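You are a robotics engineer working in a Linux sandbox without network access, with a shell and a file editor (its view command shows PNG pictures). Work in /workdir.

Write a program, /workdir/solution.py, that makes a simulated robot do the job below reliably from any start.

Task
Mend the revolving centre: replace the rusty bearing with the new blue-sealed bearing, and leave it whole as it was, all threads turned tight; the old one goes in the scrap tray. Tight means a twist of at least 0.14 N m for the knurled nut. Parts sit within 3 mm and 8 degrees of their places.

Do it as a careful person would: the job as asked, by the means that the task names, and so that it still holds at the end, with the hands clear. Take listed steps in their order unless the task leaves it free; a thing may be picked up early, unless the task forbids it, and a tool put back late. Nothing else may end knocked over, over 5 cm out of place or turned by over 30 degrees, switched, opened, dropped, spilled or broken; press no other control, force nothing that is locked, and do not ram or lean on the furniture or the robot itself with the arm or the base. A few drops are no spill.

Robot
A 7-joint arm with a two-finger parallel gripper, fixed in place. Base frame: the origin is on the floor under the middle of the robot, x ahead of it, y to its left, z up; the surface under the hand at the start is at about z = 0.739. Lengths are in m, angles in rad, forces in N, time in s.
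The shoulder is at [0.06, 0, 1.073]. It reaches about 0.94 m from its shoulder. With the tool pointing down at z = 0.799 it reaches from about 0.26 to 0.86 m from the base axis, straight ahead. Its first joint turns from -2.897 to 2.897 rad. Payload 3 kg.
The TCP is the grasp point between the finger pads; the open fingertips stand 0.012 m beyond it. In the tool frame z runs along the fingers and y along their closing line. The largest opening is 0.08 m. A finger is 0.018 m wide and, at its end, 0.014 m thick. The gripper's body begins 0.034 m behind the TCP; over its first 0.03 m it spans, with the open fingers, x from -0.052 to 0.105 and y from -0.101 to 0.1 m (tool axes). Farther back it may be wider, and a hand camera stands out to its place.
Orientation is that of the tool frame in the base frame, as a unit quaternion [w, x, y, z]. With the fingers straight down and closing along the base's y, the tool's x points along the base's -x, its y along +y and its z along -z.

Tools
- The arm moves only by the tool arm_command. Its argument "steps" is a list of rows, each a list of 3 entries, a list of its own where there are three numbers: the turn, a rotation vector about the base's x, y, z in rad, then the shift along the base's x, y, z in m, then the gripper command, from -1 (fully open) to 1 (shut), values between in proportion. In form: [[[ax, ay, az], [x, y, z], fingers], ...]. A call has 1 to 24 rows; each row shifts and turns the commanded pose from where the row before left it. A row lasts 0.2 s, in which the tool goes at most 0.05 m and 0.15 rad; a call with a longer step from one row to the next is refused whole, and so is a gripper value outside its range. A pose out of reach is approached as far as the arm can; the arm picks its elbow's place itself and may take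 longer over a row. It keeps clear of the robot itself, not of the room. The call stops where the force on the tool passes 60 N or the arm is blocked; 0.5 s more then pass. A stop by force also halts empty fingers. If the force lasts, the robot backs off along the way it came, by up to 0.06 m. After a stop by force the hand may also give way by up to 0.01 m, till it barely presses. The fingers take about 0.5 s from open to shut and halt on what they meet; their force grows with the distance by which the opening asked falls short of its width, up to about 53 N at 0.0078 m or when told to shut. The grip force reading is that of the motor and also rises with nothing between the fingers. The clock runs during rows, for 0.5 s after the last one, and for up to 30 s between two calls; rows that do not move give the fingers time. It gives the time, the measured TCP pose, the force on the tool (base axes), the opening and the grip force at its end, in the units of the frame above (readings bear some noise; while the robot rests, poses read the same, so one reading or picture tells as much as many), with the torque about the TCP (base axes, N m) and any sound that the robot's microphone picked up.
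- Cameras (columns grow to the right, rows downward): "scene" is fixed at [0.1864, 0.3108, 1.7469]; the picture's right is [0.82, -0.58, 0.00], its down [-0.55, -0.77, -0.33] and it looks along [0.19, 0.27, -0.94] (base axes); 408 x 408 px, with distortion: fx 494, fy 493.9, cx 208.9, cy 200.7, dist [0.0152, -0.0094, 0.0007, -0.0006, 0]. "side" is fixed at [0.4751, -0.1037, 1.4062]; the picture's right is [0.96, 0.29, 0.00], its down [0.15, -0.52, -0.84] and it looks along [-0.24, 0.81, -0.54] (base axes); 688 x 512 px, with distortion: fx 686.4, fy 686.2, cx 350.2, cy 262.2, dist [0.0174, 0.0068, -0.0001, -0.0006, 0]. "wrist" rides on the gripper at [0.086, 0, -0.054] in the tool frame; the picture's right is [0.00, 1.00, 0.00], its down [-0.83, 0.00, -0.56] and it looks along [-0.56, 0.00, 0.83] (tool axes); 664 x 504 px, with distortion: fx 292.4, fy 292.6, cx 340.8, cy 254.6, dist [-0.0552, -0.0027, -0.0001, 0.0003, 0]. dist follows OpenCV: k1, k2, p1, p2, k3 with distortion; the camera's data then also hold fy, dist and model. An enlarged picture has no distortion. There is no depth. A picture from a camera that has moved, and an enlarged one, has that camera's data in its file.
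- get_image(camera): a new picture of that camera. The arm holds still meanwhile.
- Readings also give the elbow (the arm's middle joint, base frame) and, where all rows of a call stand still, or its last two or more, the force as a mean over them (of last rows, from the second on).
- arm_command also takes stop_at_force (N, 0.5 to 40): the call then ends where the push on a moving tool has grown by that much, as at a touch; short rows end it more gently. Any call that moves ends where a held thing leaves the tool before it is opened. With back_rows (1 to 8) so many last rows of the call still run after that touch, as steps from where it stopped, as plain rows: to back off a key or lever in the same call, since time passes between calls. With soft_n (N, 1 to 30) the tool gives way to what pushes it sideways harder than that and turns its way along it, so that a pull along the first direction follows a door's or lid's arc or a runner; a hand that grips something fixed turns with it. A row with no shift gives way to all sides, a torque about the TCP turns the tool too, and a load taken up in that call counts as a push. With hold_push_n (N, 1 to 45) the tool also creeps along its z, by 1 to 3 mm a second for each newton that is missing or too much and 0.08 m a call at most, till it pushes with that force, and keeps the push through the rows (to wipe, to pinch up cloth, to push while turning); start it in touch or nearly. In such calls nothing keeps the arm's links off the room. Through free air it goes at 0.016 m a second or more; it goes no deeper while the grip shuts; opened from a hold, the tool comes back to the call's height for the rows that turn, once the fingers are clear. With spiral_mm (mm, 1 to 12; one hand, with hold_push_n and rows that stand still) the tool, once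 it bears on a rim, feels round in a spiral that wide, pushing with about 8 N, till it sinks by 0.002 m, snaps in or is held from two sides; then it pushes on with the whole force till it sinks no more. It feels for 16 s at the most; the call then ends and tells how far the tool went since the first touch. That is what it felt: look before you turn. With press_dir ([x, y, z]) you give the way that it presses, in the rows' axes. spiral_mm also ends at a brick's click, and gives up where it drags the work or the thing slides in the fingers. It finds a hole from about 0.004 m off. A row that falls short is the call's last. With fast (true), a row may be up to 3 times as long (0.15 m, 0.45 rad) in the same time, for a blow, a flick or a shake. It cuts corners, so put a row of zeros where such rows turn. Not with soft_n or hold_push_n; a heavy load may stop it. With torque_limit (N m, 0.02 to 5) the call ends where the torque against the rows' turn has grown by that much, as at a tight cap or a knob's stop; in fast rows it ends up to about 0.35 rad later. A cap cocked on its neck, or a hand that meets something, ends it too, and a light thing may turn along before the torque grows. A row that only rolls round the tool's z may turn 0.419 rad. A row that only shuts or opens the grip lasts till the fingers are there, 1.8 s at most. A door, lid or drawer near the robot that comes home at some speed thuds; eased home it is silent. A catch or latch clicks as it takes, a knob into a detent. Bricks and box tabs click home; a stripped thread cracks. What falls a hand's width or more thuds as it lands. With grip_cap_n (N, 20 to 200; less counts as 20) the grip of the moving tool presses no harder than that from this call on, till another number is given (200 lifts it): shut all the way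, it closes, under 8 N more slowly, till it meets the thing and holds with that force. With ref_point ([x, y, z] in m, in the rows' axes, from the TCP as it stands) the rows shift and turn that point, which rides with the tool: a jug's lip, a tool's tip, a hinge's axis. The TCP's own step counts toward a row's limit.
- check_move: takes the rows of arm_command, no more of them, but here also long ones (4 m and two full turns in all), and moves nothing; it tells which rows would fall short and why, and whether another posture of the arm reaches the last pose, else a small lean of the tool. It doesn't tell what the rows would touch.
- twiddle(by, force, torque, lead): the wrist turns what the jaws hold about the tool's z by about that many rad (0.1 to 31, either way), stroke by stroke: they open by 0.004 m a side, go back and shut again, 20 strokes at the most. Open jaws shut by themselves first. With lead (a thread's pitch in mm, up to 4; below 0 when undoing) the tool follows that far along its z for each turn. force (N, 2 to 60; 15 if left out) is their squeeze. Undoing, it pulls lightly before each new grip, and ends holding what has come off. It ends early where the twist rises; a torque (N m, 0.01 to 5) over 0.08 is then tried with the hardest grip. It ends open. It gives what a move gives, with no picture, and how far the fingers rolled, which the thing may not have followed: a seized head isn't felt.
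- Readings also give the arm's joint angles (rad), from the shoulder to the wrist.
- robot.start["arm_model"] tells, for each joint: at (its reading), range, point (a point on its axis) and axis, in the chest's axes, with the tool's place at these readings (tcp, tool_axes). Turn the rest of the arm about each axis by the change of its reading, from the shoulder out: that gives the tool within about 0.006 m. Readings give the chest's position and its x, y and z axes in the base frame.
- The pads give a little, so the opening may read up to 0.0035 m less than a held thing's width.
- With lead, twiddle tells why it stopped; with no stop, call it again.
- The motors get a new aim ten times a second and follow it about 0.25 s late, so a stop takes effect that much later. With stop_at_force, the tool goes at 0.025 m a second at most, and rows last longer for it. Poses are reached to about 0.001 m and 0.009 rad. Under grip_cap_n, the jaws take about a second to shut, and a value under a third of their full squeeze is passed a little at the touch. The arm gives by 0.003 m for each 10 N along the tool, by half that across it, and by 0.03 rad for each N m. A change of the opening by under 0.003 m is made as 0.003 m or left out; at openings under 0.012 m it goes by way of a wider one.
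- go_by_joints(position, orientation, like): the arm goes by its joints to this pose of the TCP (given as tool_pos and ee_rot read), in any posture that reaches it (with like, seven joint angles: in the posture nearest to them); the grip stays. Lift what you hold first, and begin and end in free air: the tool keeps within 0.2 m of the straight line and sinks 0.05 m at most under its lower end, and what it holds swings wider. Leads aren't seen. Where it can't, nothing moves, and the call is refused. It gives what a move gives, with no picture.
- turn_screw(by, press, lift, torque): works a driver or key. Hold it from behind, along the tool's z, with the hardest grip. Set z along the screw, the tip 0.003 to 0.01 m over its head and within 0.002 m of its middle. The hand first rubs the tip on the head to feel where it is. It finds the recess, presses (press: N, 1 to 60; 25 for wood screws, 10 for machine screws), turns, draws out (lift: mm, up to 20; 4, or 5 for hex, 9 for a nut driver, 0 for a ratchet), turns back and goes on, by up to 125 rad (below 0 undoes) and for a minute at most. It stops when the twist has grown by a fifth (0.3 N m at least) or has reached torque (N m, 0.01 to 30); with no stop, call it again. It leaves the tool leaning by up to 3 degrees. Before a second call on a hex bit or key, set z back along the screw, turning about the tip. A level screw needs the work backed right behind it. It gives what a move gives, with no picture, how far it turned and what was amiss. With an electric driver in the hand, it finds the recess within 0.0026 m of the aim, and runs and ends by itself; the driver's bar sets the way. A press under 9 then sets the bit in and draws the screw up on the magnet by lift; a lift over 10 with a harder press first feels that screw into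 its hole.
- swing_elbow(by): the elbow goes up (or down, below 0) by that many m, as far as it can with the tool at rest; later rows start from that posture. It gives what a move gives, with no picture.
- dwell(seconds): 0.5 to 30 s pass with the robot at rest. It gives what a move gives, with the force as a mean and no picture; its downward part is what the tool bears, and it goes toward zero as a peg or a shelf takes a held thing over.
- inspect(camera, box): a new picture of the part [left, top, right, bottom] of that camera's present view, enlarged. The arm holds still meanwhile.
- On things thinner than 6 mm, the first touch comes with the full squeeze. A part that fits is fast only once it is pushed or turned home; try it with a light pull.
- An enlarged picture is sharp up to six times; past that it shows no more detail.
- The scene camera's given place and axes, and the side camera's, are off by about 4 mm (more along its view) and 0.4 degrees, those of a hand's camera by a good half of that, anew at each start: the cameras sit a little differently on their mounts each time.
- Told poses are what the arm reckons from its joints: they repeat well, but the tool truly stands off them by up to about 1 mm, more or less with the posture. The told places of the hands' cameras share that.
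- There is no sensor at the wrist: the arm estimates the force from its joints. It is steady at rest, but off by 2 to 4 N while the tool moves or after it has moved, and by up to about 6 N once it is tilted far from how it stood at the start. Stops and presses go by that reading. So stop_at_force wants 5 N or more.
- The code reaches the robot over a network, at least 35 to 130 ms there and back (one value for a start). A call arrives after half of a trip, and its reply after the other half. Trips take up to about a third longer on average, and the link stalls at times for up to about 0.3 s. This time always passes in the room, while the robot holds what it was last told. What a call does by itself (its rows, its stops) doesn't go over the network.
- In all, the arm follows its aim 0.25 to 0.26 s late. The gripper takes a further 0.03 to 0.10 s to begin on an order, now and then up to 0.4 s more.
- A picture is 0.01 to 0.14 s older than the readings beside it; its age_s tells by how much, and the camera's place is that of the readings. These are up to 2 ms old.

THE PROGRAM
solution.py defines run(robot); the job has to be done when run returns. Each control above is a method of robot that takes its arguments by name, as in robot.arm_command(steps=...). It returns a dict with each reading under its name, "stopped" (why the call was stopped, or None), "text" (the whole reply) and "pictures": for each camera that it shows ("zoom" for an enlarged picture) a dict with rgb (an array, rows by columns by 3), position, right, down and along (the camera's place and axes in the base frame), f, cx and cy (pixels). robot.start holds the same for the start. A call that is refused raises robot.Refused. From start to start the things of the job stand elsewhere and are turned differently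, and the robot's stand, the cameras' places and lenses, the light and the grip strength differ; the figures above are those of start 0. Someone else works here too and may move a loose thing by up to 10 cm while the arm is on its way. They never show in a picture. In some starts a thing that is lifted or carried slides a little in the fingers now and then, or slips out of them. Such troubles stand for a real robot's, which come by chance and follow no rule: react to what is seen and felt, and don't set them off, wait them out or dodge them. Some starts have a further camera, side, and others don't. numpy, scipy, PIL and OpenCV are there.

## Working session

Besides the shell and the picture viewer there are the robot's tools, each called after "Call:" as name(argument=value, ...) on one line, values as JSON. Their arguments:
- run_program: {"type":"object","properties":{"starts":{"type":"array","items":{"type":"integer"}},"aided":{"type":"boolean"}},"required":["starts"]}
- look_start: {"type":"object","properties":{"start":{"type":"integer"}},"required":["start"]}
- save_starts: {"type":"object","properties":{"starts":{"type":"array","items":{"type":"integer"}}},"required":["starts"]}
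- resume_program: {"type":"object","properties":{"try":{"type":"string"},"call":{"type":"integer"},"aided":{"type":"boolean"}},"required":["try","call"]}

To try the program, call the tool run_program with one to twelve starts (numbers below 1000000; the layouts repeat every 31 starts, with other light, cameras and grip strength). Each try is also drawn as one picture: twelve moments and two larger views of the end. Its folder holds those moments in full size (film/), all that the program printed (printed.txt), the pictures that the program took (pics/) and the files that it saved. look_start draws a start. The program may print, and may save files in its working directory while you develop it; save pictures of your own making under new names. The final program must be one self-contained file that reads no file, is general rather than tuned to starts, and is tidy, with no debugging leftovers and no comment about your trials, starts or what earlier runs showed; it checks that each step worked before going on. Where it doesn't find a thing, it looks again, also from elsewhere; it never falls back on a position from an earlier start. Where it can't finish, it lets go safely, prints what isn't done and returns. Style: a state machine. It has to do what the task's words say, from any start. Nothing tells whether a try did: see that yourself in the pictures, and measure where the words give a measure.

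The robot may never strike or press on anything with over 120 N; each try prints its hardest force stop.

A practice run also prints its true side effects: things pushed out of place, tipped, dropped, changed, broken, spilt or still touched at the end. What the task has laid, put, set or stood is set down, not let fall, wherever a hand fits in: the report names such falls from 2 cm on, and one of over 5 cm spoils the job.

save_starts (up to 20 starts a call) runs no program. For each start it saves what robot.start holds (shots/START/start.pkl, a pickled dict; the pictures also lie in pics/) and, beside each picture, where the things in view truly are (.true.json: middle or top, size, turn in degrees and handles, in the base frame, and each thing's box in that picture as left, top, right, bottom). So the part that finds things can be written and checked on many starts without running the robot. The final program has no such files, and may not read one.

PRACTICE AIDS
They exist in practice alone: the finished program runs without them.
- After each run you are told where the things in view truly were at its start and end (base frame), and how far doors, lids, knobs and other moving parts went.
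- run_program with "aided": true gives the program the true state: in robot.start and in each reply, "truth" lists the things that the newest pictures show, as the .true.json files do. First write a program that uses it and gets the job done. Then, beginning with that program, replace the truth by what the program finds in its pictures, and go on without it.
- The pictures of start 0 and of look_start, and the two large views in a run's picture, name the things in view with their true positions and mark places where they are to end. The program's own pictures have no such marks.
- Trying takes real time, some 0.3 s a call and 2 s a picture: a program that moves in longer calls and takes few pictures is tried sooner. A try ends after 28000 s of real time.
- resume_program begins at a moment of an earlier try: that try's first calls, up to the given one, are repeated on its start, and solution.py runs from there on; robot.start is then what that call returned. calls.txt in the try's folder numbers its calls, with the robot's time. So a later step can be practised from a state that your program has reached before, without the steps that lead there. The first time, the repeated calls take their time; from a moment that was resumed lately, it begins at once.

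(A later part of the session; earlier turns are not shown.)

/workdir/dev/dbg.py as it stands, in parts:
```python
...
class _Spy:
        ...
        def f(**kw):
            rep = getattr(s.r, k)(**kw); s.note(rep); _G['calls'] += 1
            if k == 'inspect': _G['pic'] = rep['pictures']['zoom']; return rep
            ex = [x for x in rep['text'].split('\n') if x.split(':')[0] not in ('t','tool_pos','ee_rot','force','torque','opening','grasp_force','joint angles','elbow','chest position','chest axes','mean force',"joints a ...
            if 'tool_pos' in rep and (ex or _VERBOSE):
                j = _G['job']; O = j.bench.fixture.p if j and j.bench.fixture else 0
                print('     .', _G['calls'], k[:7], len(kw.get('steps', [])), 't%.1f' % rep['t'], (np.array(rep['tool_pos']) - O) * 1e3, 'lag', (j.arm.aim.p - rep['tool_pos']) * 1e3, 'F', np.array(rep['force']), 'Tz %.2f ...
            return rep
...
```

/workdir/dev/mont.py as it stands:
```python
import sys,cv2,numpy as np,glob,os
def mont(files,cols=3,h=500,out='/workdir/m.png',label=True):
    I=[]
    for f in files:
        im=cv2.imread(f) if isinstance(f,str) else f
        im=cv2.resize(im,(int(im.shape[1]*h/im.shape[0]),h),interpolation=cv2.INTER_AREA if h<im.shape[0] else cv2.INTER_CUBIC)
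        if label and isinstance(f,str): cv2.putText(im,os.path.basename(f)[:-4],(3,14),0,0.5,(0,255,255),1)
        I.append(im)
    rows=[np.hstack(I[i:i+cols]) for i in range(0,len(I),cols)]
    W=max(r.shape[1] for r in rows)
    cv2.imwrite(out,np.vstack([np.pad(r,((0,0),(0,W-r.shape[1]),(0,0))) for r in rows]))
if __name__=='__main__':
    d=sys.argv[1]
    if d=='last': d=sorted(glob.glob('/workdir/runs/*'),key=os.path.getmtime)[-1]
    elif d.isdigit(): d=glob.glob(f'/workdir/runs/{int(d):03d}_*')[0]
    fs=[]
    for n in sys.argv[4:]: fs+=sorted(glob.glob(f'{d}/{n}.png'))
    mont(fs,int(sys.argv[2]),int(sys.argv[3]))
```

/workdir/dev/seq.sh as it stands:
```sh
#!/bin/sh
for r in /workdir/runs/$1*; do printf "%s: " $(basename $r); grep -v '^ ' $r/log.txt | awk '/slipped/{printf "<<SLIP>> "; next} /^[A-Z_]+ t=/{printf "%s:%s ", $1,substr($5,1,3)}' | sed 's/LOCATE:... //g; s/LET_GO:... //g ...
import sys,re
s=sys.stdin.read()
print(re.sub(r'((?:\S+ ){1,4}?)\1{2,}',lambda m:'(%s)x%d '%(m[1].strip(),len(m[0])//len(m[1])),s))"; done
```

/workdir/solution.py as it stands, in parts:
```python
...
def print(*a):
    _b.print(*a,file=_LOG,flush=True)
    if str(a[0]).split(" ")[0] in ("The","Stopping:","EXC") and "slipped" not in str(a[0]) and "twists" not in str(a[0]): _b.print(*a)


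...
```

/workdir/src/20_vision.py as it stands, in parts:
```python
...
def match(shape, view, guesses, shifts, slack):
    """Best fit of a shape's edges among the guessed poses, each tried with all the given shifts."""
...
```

Call:
run_program(starts=[1053,1060,1050,1058,1052,1055,1063,1046,1042,1057], aided=true)

```text
start 1053: the program ran to its end; ended at 224 s after 164 calls; force stops 0; side effects: none; picture: runs/045_start1053/film.png
truly, at the start (base frame, m): blue-sealed bearing middle [0.41, 0.586, 0.741], turned 0.0 degrees; centre head middle [0.387, 0.699, 0.842], turned -42.0 degrees; scrap top [0.52, 0.649, 0.741], turned -40.0 degrees
truly, at the end (base frame, m): thrust washer middle [0.387, 0.699, 0.799], turned -42.0 degrees; blue-sealed bearing middle [0.41, 0.586, 0.741], turned 0.0 degrees; bearing spacer middle [0.447, 0.498, 0.743], turned -54.0 degrees; red-sealed bearing middle [0.368, 0.48, 0.74], turned -49.0 degrees; centre head middle [0.228, 0.699, 0.775], turned -30.0 degrees; knurled nut middle [0.287, 0.56, 0.741], turned 51.0 degrees; rusty bearing middle [0.526, 0.655, 0.747], turned -52.0 degrees; scrap top [0.52, 0.649, 0.741], turned -40.0 degrees; scrap tray middle [0.52, 0.649, 0.752], turned -40.0 degrees
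The lean 0.34 (0.36, 0.0)
The revolving centre is mended.

start 1060: the program ran to its end; ended at 272 s after 179 calls; force stops 0; side effects: none; picture: runs/045_start1060/film.png
truly, at the start (base frame, m): blue-sealed bearing middle [0.507, 0.679, 0.745], turned 47.0 degrees; centre head middle [0.367, 0.689, 0.846], turned -49.0 degrees; scrap top [0.309, 0.554, 0.745], turned -118.0 degrees
truly, at the end (base frame, m): thrust washer middle [0.367, 0.689, 0.803], turned -49.0 degrees; blue-sealed bearing middle [0.507, 0.679, 0.745], turned 47.0 degrees; bearing spacer middle [0.467, 0.47, 0.747], turned -66.0 degrees; red-sealed bearing middle [0.546, 0.529, 0.744], turned -68.0 degrees; centre head middle [0.189, 0.709, 0.779], turned -35.0 degrees; knurled nut middle [0.465, 0.549, 0.745], turned 60.0 degrees; rusty bearing middle [0.31, 0.553, 0.751], turned -89.0 degrees; scrap top [0.309, 0.554, 0.745], turned -118.0 degrees; scrap tray middle [0.309, 0.554, 0.756], turned -118.0 degrees
The lean 0.34 None
The revolving centre is mended.

start 1050: the program ran to its end; ended at 263 s after 176 calls; force stops 0; side effects: none; picture: runs/045_start1050/film.png
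truly, at the start (base frame, m): blue-sealed bearing middle [0.597, 0.336, 0.75], turned -170.0 degrees; centre head middle [0.579, 0.547, 0.852], turned -42.0 degrees; scrap top [0.705, 0.309, 0.75], turned 50.0 degrees
truly, at the end (base frame, m): thrust washer middle [0.579, 0.547, 0.809], turned -41.0 degrees; blue-sealed bearing middle [0.597, 0.336, 0.75], turned -170.0 degrees; bearing spacer middle [0.339, 0.669, 0.752], turned -21.0 degrees; red-sealed bearing middle [0.301, 0.587, 0.749], turned -20.0 degrees; centre head middle [0.42, 0.47, 0.785], turned -36.0 degrees; knurled nut middle [0.4, 0.628, 0.75], turned 95.0 degrees; rusty bearing middle [0.706, 0.309, 0.756], turned -88.0 degrees; scrap top [0.705, 0.309, 0.75], turned 50.0 degrees; scrap tray middle [0.705, 0.309, 0.762], turned 50.0 degrees
The lean 0.18 (0.2, -0.4)
The revolving centre is mended.

start 1058: the program ran to its end; ended at 257 s after 171 calls; force stops 0; side effects: none; picture: runs/045_start1058/film.png
truly, at the start (base frame, m): blue-sealed bearing middle [0.475, 0.527, 0.756], turned -157.0 degrees; centre head middle [0.422, 0.692, 0.857], turned -54.0 degrees; scrap top [0.631, 0.474, 0.756], turned -54.0 degrees
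truly, at the end (base frame, m): thrust washer middle [0.422, 0.692, 0.814], turned -54.0 degrees; blue-sealed bearing middle [0.475, 0.527, 0.756], turned -157.0 degrees; bearing spacer middle [0.244, 0.513, 0.758], turned -46.0 degrees; red-sealed bearing middle [0.364, 0.451, 0.755], turned -60.0 degrees; centre head middle [0.263, 0.672, 0.79], turned -43.0 degrees; knurled nut middle [0.321, 0.532, 0.756], turned 70.0 degrees; rusty bearing middle [0.636, 0.478, 0.762], turned 90.0 degrees; scrap top [0.631, 0.474, 0.756], turned -54.0 degrees; scrap tray middle [0.631, 0.474, 0.767], turned -54.0 degrees
The lean 0.18 (0.2, 2.9)
The revolving centre is mended.

start 1052: the program ran to its end; ended at 248 s after 178 calls; force stops 0; side effects: none; picture: runs/045_start1052/film.png
truly, at the start (base frame, m): blue-sealed bearing middle [0.558, 0.378, 0.744], turned 123.0 degrees; centre head middle [0.686, 0.419, 0.846], turned -79.0 degrees; scrap top [0.78, 0.131, 0.744], turned -79.0 degrees
truly, at the end (base frame, m): thrust washer middle [0.686, 0.419, 0.803], turned -79.0 degrees; blue-sealed bearing middle [0.558, 0.378, 0.744], turned 123.0 degrees; bearing spacer middle [0.626, 0.239, 0.746], turned -90.0 degrees; red-sealed bearing middle [0.486, 0.337, 0.743], turned -75.0 degrees; centre head middle [0.545, 0.538, 0.779], turned -65.0 degrees; knurled nut middle [0.585, 0.3, 0.744], turned 155.0 degrees; rusty bearing middle [0.786, 0.132, 0.75], turned -103.0 degrees; scrap top [0.78, 0.131, 0.744], turned -79.0 degrees; scrap tray middle [0.78, 0.131, 0.756], turned -79.0 degrees
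The lean 0.1 (0.12, -0.0)
The revolving centre is mended.

start 1055: the program ran to its end; ended at 236 s after 164 calls; force stops 0; side effects: none; picture: runs/045_start1055/film.png
truly, at the start (base frame, m): blue-sealed bearing middle [0.606, 0.299, 0.75], turned 157.0 degrees; centre head middle [0.508, 0.579, 0.851], turned -56.0 degrees; scrap top [0.588, 0.463, 0.75], turned 20.0 degrees
truly, at the end (base frame, m): thrust washer middle [0.507, 0.579, 0.808], turned -56.0 degrees; blue-sealed bearing middle [0.606, 0.299, 0.75], turned 157.0 degrees; bearing spacer middle [0.288, 0.439, 0.752], turned -46.0 degrees; red-sealed bearing middle [0.469, 0.379, 0.749], turned -66.0 degrees; centre head middle [0.328, 0.6, 0.784], turned -43.0 degrees; knurled nut middle [0.387, 0.459, 0.75], turned -179.0 degrees; rusty bearing middle [0.589, 0.463, 0.756], turned -39.0 degrees; scrap top [0.588, 0.463, 0.75], turned 20.0 degrees; scrap tray middle [0.588, 0.463, 0.761], turned 20.0 degrees; centre leaflet middle [0.739, 0.627, 0.876], turned -53.0 degrees
The lean 0.1 (0.12, 0.5)
The lean 0.1 (0.12, 0.5)
The lean 0.1 (0.12, 0.5)
The revolving centre is mended.

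start 1063: the program ran to its end; ended at 267 s after 178 calls; force stops 0; side effects: none; picture: runs/045_start1063/film.png
truly, at the start (base frame, m): blue-sealed bearing middle [0.483, 0.502, 0.751], turned -134.0 degrees; centre head middle [0.452, 0.606, 0.852], turned -54.0 degrees; scrap top [0.553, 0.366, 0.751], turned 155.0 degrees; scrap tray middle [0.553, 0.366, 0.762], turned 155.0 degrees
truly, at the end (base frame, m): thrust washer middle [0.452, 0.606, 0.809], turned -54.0 degrees; blue-sealed bearing middle [0.483, 0.502, 0.751], turned -134.0 degrees; bearing spacer middle [0.172, 0.667, 0.753], turned -31.0 degrees; red-sealed bearing middle [0.393, 0.446, 0.75], turned -62.0 degrees; centre head middle [0.29, 0.566, 0.785], turned -44.0 degrees; knurled nut middle [0.232, 0.706, 0.751], turned -67.0 degrees; rusty bearing middle [0.552, 0.366, 0.757], turned -32.0 degrees; scrap top [0.553, 0.366, 0.751], turned 155.0 degrees; scrap tray middle [0.553, 0.366, 0.762], turned 155.0 degrees; centre leaflet middle [0.671, 0.649, 0.878], turned -57.0 degrees
The lean 0.1 (0.12, 0.2)
The revolving centre is mended.

start 1046: the program ran to its end; ended at 241 s after 166 calls; force stops 0; side effects: none; picture: runs/045_start1046/film.png
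truly, at the start (base frame, m): blue-sealed bearing middle [0.207, 0.521, 0.753], turned 163.0 degrees; centre head middle [0.233, 0.732, 0.855], turned -32.0 degrees; scrap top [0.39, 0.698, 0.753], turned 41.0 degrees
truly, at the end (base frame, m): thrust washer middle [0.233, 0.732, 0.812], turned -31.0 degrees; blue-sealed bearing middle [0.207, 0.521, 0.753], turned 163.0 degrees; bearing spacer middle [0.113, 0.512, 0.755], turned -25.0 degrees; red-sealed bearing middle [0.331, 0.511, 0.752], turned -47.0 degrees; centre head middle [0.093, 0.672, 0.788], turned -22.0 degrees; knurled nut middle [0.294, 0.592, 0.753], turned 34.0 degrees; rusty bearing middle [0.395, 0.7, 0.759], turned -15.0 degrees; scrap top [0.39, 0.698, 0.753], turned 41.0 degrees; scrap tray middle [0.39, 0.698, 0.765], turned 41.0 degrees
The lean 0.1 (0.12, 0.5)
The revolving centre is mended.

start 1042: the program ran to its end; ended at 260 s after 167 calls; force stops 0; side effects: none; picture: runs/045_start1042/film.png
truly, at the start (base frame, m): blue-sealed bearing middle [0.244, 0.684, 0.745], turned 8.0 degrees; centre head middle [0.18, 0.756, 0.846], turned -34.0 degrees; scrap top [0.376, 0.638, 0.745], turned 102.0 degrees
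truly, at the end (base frame, m): thrust washer middle [0.18, 0.756, 0.803], turned -34.0 degrees; blue-sealed bearing middle [0.244, 0.684, 0.745], turned 8.0 degrees; bearing spacer middle [0.099, 0.556, 0.747], turned -30.0 degrees; red-sealed bearing middle [0.239, 0.597, 0.744], turned -42.0 degrees; centre head middle [0.04, 0.696, 0.779], turned -23.0 degrees; knurled nut middle [0.16, 0.597, 0.745], turned 85.0 degrees; rusty bearing middle [0.378, 0.638, 0.751], turned 114.0 degrees; scrap top [0.376, 0.638, 0.745], turned 102.0 degrees; scrap tray middle [0.376, 0.638, 0.756], turned 102.0 degrees
The lean 0.34 (0.36, 2.9)
The revolving centre is mended.

start 1057: the program ran to its end; ended at 253 s after 171 calls; force stops 0; side effects: none; picture: runs/045_start1057/film.png
truly, at the start (base frame, m): blue-sealed bearing middle [0.393, -0.476, 0.74], turned -43.0 degrees; centre head middle [0.625, -0.358, 0.842], turned -140.0 degrees; scrap top [0.458, -0.332, 0.74], turned -103.0 degrees; scrap tray middle [0.458, -0.332, 0.752], turned -103.0 degrees
truly, at the end (base frame, m): thrust washer middle [0.625, -0.358, 0.799], turned -140.0 degrees; blue-sealed bearing middle [0.393, -0.476, 0.74], turned -43.0 degrees; bearing spacer middle [0.646, -0.057, 0.742], turned -114.0 degrees; red-sealed bearing middle [0.566, -0.138, 0.739], turned -123.0 degrees; centre head middle [0.705, -0.198, 0.775], turned -125.0 degrees; knurled nut middle [0.504, -0.518, 0.74], turned -34.0 degrees; rusty bearing middle [0.458, -0.332, 0.746], turned -147.0 degrees; scrap top [0.458, -0.332, 0.74], turned -103.0 degrees; scrap tray middle [0.458, -0.332, 0.752], turned -103.0 degrees
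The lean 0.18 (0.36, 0.0)
The revolving centre is mended.
```

```bash
cd /workdir && l=$(grep -n "^SET_DOWN.*rusty" runs/045_start1055/log.txt | head -1 | cut -d: -f1); grep -m2 "find_tray" runs/045_start1055/log.txt; sed -n "$l,$((l+16))p" runs/045_start1055/log.txt | sed 's/  */ /g; s/ j \[[^]]*\]//' | cut -c1-160; dev/seq.sh 045; cat > /tmp/d.py <<'E'
import glob,re,numpy as np,collections
np.set_printoptions(precision=2,suppress=True,linewidth=170)
S=collections.defaultdict(list)
for r in sorted(glob.glob('/workdir/runs/0[34]*/log.txt')):
    if r.split('/')[-2][:3] in('030','031','032'): continue
    st=''; best={}
    for l in open(r):
        if l[0]!=' ' and ' t=' in l: st=l
        m=re.match(r'   (fit|col) v(\d+) (\w+) ([\d.]+)',l)
        if m:
            part=st.split()[4] if m[1]=='fit' and m[3] not in('calibrate','find_fixture') else ''
            k=(m[1],m[3],st.split()[0],part); best[k,m[2]]=max(best.get((k,m[2]),0),float(m[4]))
    for (k,n),s in best.items(): S[k].append((s,r.split('/')[-2][:3]+'/'+r.split('start')[-1][:-8]+':'+n))
for k in sorted(S):
    s=sorted(S[k])
    if k[2]!='SEARCH': print('%-45s'%' '.join(k[1:]),len(s),np.percentile([x[0] for x in s],[5,50]),' '.join('%.2f(%s)'%x for x in s[:3]))
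E
python3 /tmp/d.py
```

```text
   col v2 find_tray 0.96 (array([589.3, 462.4, 744.2]), 20) ([0.588, 0.463, 0.761], 20.0)
   col v2 find_tray 0.96 (array([590.4, 462.7, 744.2]), 19) ([0.588, 0.463, 0.761], 20.0)
SET_DOWN t=214 c=147 cpu=10 rusty bearing SCRAPPED true [ 0.1 0.5 127. ] tilt 0 @214
The lean 0.1 (0.12, 0.5)
 . 148 arm_com 8 t216.3 [ 83. -116.4 99.7] lag [ 0.3 -0.2 0.3] F [-2.5 -0.9 0.8] Tz 0.05 o40.9 g40 
 . 149 arm_com 8 t218.4 [ 83.5 -116.7 62.5] lag [-0.2 0.1 0.1] F [-1.2 1. 0.9] Tz 0.09 o40.9 g40 
 col v24 find_tray 0.84 (array([569.1, 471.1, 744. ]), 110) ([0.588, 0.463, 0.761], 20.0)
 col v24 find_tray 0.84 (array([569.1, 471.2, 744. ]), 110) ([0.588, 0.463, 0.761], 20.0)
The lean 0.1 (0.12, 0.5)
 . 151 arm_com 3 t220.3 [ 62.5 -108.3 61.7] lag [-0.5 0.2 0.8] F [-0.1 -0.5 -0.2] Tz 0.01 o40.9 g40 
 col v25 find_tray 0.93 (array([587.8, 462.5, 744. ]), 20) ([0.588, 0.463, 0.761], 20.0)
 col v25 find_tray 0.93 (array([587.8, 462.4, 744. ]), 20) ([0.588, 0.463, 0.761], 20.0)
The lean 0.1 (0.12, 0.5)
 . 153 arm_com 3 t222.2 [ 80.7 -116.3 62.2] lag [-0. -0.5 0.3] F [-0.7 -0.5 -0.2] Tz 0.09 o40.9 g40 
 col v26 find_tray 0.91 (array([588.2, 462.1, 744. ]), 20) ([0.588, 0.463, 0.761], 20.0)
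 col v26 find_tray 0.91 (array([588.3, 462.2, 744. ]), 20) ([0.588, 0.463, 0.761], 20.0)
 fit v27 measure_hold 0.89 mid [ 80.7 -115.6 53.8] tilt 7.0 tool [-0. 0. 14.3] true [ 81.1 -115.5 54. ] tilt 7 @222 cpu 0.4
 . 156 arm_com 14 t226.5 [ 81.1 -116.3 22.5] lag [-0.4 -0.5 -1.3] F [-1.1 -0.3 4.9] Tz 0.11 o40.9 g40 
LET_GO t=226 c=156 cpu=12 rusty bearing SCRAPPED true [ 82.1 -115.5 14. ] tilt 6 @226
045_start1042: -hea -knu -red -spa -rus OK
045_start1046: -hea -knu -red -spa -rus OK
045_start1050: -hea -knu -red -spa -rus OK
045_start1052: -hea -knu -red -spa -rus OK
045_start1053: -hea -knu -red -spa -rus OK
045_start1055: -hea -knu -red -spa -rus OK
045_start1057: -hea -knu -red -spa -rus OK
045_start1058: -hea -knu -red -spa -rus OK
045_start1060: -hea -knu -red -spa -rus OK
045_start1063: -hea -knu -red -spa G:rus pull !! -rus OK
find_fixture SURVEY                           74 [0.73 0.82] 0.52(034/1012:2) 0.52(039/1012:2) 0.68(034/1022:2)
find_leaflet SURVEY                           74 [0.53 0.72] 0.00(033/1002:6) 0.00(034/1012:3) 0.00(039/1012:3)
find_tray LOCATE                              100 [0.93 0.94] 0.88(045/1053:28) 0.91(043/1053:28) 0.91(043/1053:62)
find_tray SET_DOWN                            57 [0.86 0.9 ] 0.84(045/1055:24) 0.86(033/1010:24) 0.86(034/1023:25)
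find_tray SURVEY                              71 [0.89 0.94] 0.86(034/1012:3) 0.87(039/1012:3) 0.87(043/1053:2)
calibrate SURVEY                              71 [0.75 0.88] 0.55(039/1012:1) 0.56(034/1012:1) 0.60(038/1034:1)
find_fixture SURVEY                           97 [0.   0.77] 0.00(033/1002:3) 0.00(033/1002:4) 0.00(033/1002:5)
fits_lying SURVEY head                        96 [0.16 0.8 ] 0.12(033/1009:8) 0.12(037/1025:9) 0.13(037/1025:7)
fits_near_by LOCATE blue-sealed               55 [0.82 0.89] 0.00(039/1012:32) 0.03(043/1053:29) 0.81(034/1020:28)
fits_near_by LOCATE head                      155 [0.25 0.84] 0.00(033/1004:8) 0.01(037/1027:9) 0.08(033/1002:88)
fits_near_by LOCATE knurled                   115 [0.01 0.74] 0.00(034/1012:59) 0.00(034/1012:65) 0.00(034/1012:66)
fits_near_by LOCATE red-sealed                105 [0.81 0.87] 0.01(034/1012:18) 0.01(034/1012:46) 0.10(039/1028:38)
fits_near_by LOCATE rusty                     104 [0.82 0.85] 0.02(034/1017:44) 0.05(034/1017:34) 0.76(034/1017:43)
fits_near_by LOCATE spacer                    107 [0.81 0.9 ] 0.00(034/1017:20) 0.00(039/1002:34) 0.00(039/1017:32)
match_on_spindle LOCATE blue-sealed           46 [0.79 0.86] 0.75(036/1027:37) 0.78(036/1030:31) 0.79(039/1030:31)
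match_on_spindle LOCATE head                  171 [0.62 0.78] 0.57(039/1030:6) 0.58(045/1046:6) 0.59(039/1020:55)
match_on_spindle LOCATE knurled               207 [0.64 0.71] 0.61(039/1030:46) 0.61(045/1046:10) 0.62(036/1025:15)
match_on_spindle LOCATE red-sealed            100 [0.73 0.84] 0.67(045/1046:14) 0.71(034/1020:14) 0.71(034/1020:41)
match_on_spindle LOCATE rusty                 56 [0.77 0.83] 0.75(045/1046:22) 0.76(036/1027:28) 0.76(045/1052:22)
match_on_spindle LOCATE spacer                101 [0.83 0.89] 0.78(033/1010:35) 0.78(034/1020:37) 0.80(034/1019:18)
measure_hold GRIP blue-sealed                 52 [0.83 0.87] 0.65(033/1008:29) 0.81(034/1020:32) 0.83(034/1018:29)
measure_hold GRIP head                        143 [0.64 0.81] 0.57(034/1013:47) 0.59(034/1020:7) 0.59(039/1020:56)
measure_hold GRIP knurled                     104 [0.7  0.78] 0.63(036/1027:12) 0.68(034/1020:72) 0.68(036/1035:12)
measure_hold GRIP red-sealed                  102 [0.82 0.86] 0.74(034/1022:37) 0.79(033/1010:15) 0.79(039/1020:15)
measure_hold GRIP rusty                       57 [0.73 0.8 ] 0.38(034/1017:54) 0.72(045/1046:23) 0.73(034/1020:23)
measure_hold GRIP spacer                      104 [0.81 0.88] 0.78(034/1022:33) 0.80(039/1030:33) 0.81(036/1027:39)
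measure_hold OFFER_UP blue-sealed             45 [0.78 0.86] 0.74(034/1020:30) 0.78(033/1007:30) 0.78(039/1020:30)
measure_hold OFFER_UP head                    45 [0.56 0.76] 0.50(039/1020:49) 0.51(039/1030:49) 0.56(036/1030:48)
measure_hold OFFER_UP knurled                 45 [0.71 0.79] 0.69(034/1017:73) 0.71(034/1013:42) 0.71(039/1024:42)
measure_hold OFFER_UP red-sealed              45 [0.79 0.87] 0.74(034/1020:40) 0.79(033/1010:38) 0.79(039/1020:38)
measure_hold OFFER_UP spacer                  44 [0.81 0.86] 0.77(036/1027:42) 0.80(043/1053:44) 0.81(033/1002:38)
measure_hold SET_DOWN blue-sealed             5 [0.83 0.84] 0.83(033/1009:36) 0.83(034/1018:30) 0.84(039/1009:36)
measure_hold SET_DOWN head                    91 [0.56 0.77] 0.46(036/1024:8) 0.48(045/1052:8) 0.53(038/1029:8)
measure_hold SET_DOWN knurled                 51 [0.79 0.84] 0.77(034/1020:12) 0.78(034/1021:12) 0.78(039/1020:12)
measure_hold SET_DOWN red-sealed              53 [0.81 0.84] 0.71(034/1022:16) 0.74(045/1046:16) 0.81(033/1006:16)
measure_hold SET_DOWN rusty                   55 [0.75 0.85] 0.73(034/1019:25) 0.73(045/1042:25) 0.74(045/1046:25)
measure_hold SET_DOWN spacer                  55 [0.78 0.87] 0.76(036/1027:26) 0.76(045/1046:20) 0.77(045/1052:20)
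```

```bash
cd /workdir && python3 - <<'E'
import sys; sys.path.insert(0,'dev')
from mont import mont
mont(['runs/039_start1020/f049.jpg','runs/039_start1030/f049.jpg','runs/036_start1024/f008.jpg','runs/039_start1012/f001.jpg','runs/038_start1034/f001.jpg'],3,380)
E
grep -h "measure_hold" runs/039_start1020/log.txt | sed -n '/v48\|v49/p' | cut -c1-150;  grep -h "measure_hold" runs/039_start1030/log.txt | sed -n '/v48\|v49/p' | cut -c1-150; grep -h "measure_hold" runs/036_start1024/log.txt | head -2 | cut -c1-150; grep -h calibrate runs/*/log.txt | awk '{print $4}' | sort -n | head -12 | tr '\n' ' '
```

```text
   fit v48 measure_hold 0.78 mid [-159.7    0.3   39.8] tilt 0.0 tool [-0.2 -0.4 70.6] true [-160.3   -0.1   39.2] tilt 0 @570 cpu 0.3
   fit v49 measure_hold 0.50 mid [ -0.2   0.1 164.1] tilt 0.0 tool [-0.2 -0.3 70.9] true [ -0.3  -0.1 164.2] tilt 0 @575 cpu 0.3
   fit v48 measure_hold 0.78 mid [-139.5   60.6   40. ] tilt 0.6 tool [ 0.1  0.1 69.8] true [-139.9   60.7   40.3] tilt 0 @575 cpu 0.4
   fit v49 measure_hold 0.51 mid [ -1.   -0.6 163.6] tilt 0.0 tool [ 0.4  0.  69.9] true [ -0.9  -0.3 164.3] tilt 0 @579 cpu 0.3
   fit v7 measure_hold 0.81 mid [  0.3  -0.  107.5] tilt 0.7 tool [-1.   0.1 69.6] true [  0.2   0.2 107.6] tilt 0 @18 cpu 0.3
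   fit v8 measure_hold 0.46 mid [-160.     0.3   51.6] tilt 0.3 tool [-1.1  0.1 69.7] true [-160.8    0.2   51.6] tilt 1 @34 cpu 0.3
0.55 0.56 0.60 0.62 0.73 0.73 0.73 0.76 0.76 0.77 0.77 0.77 
```

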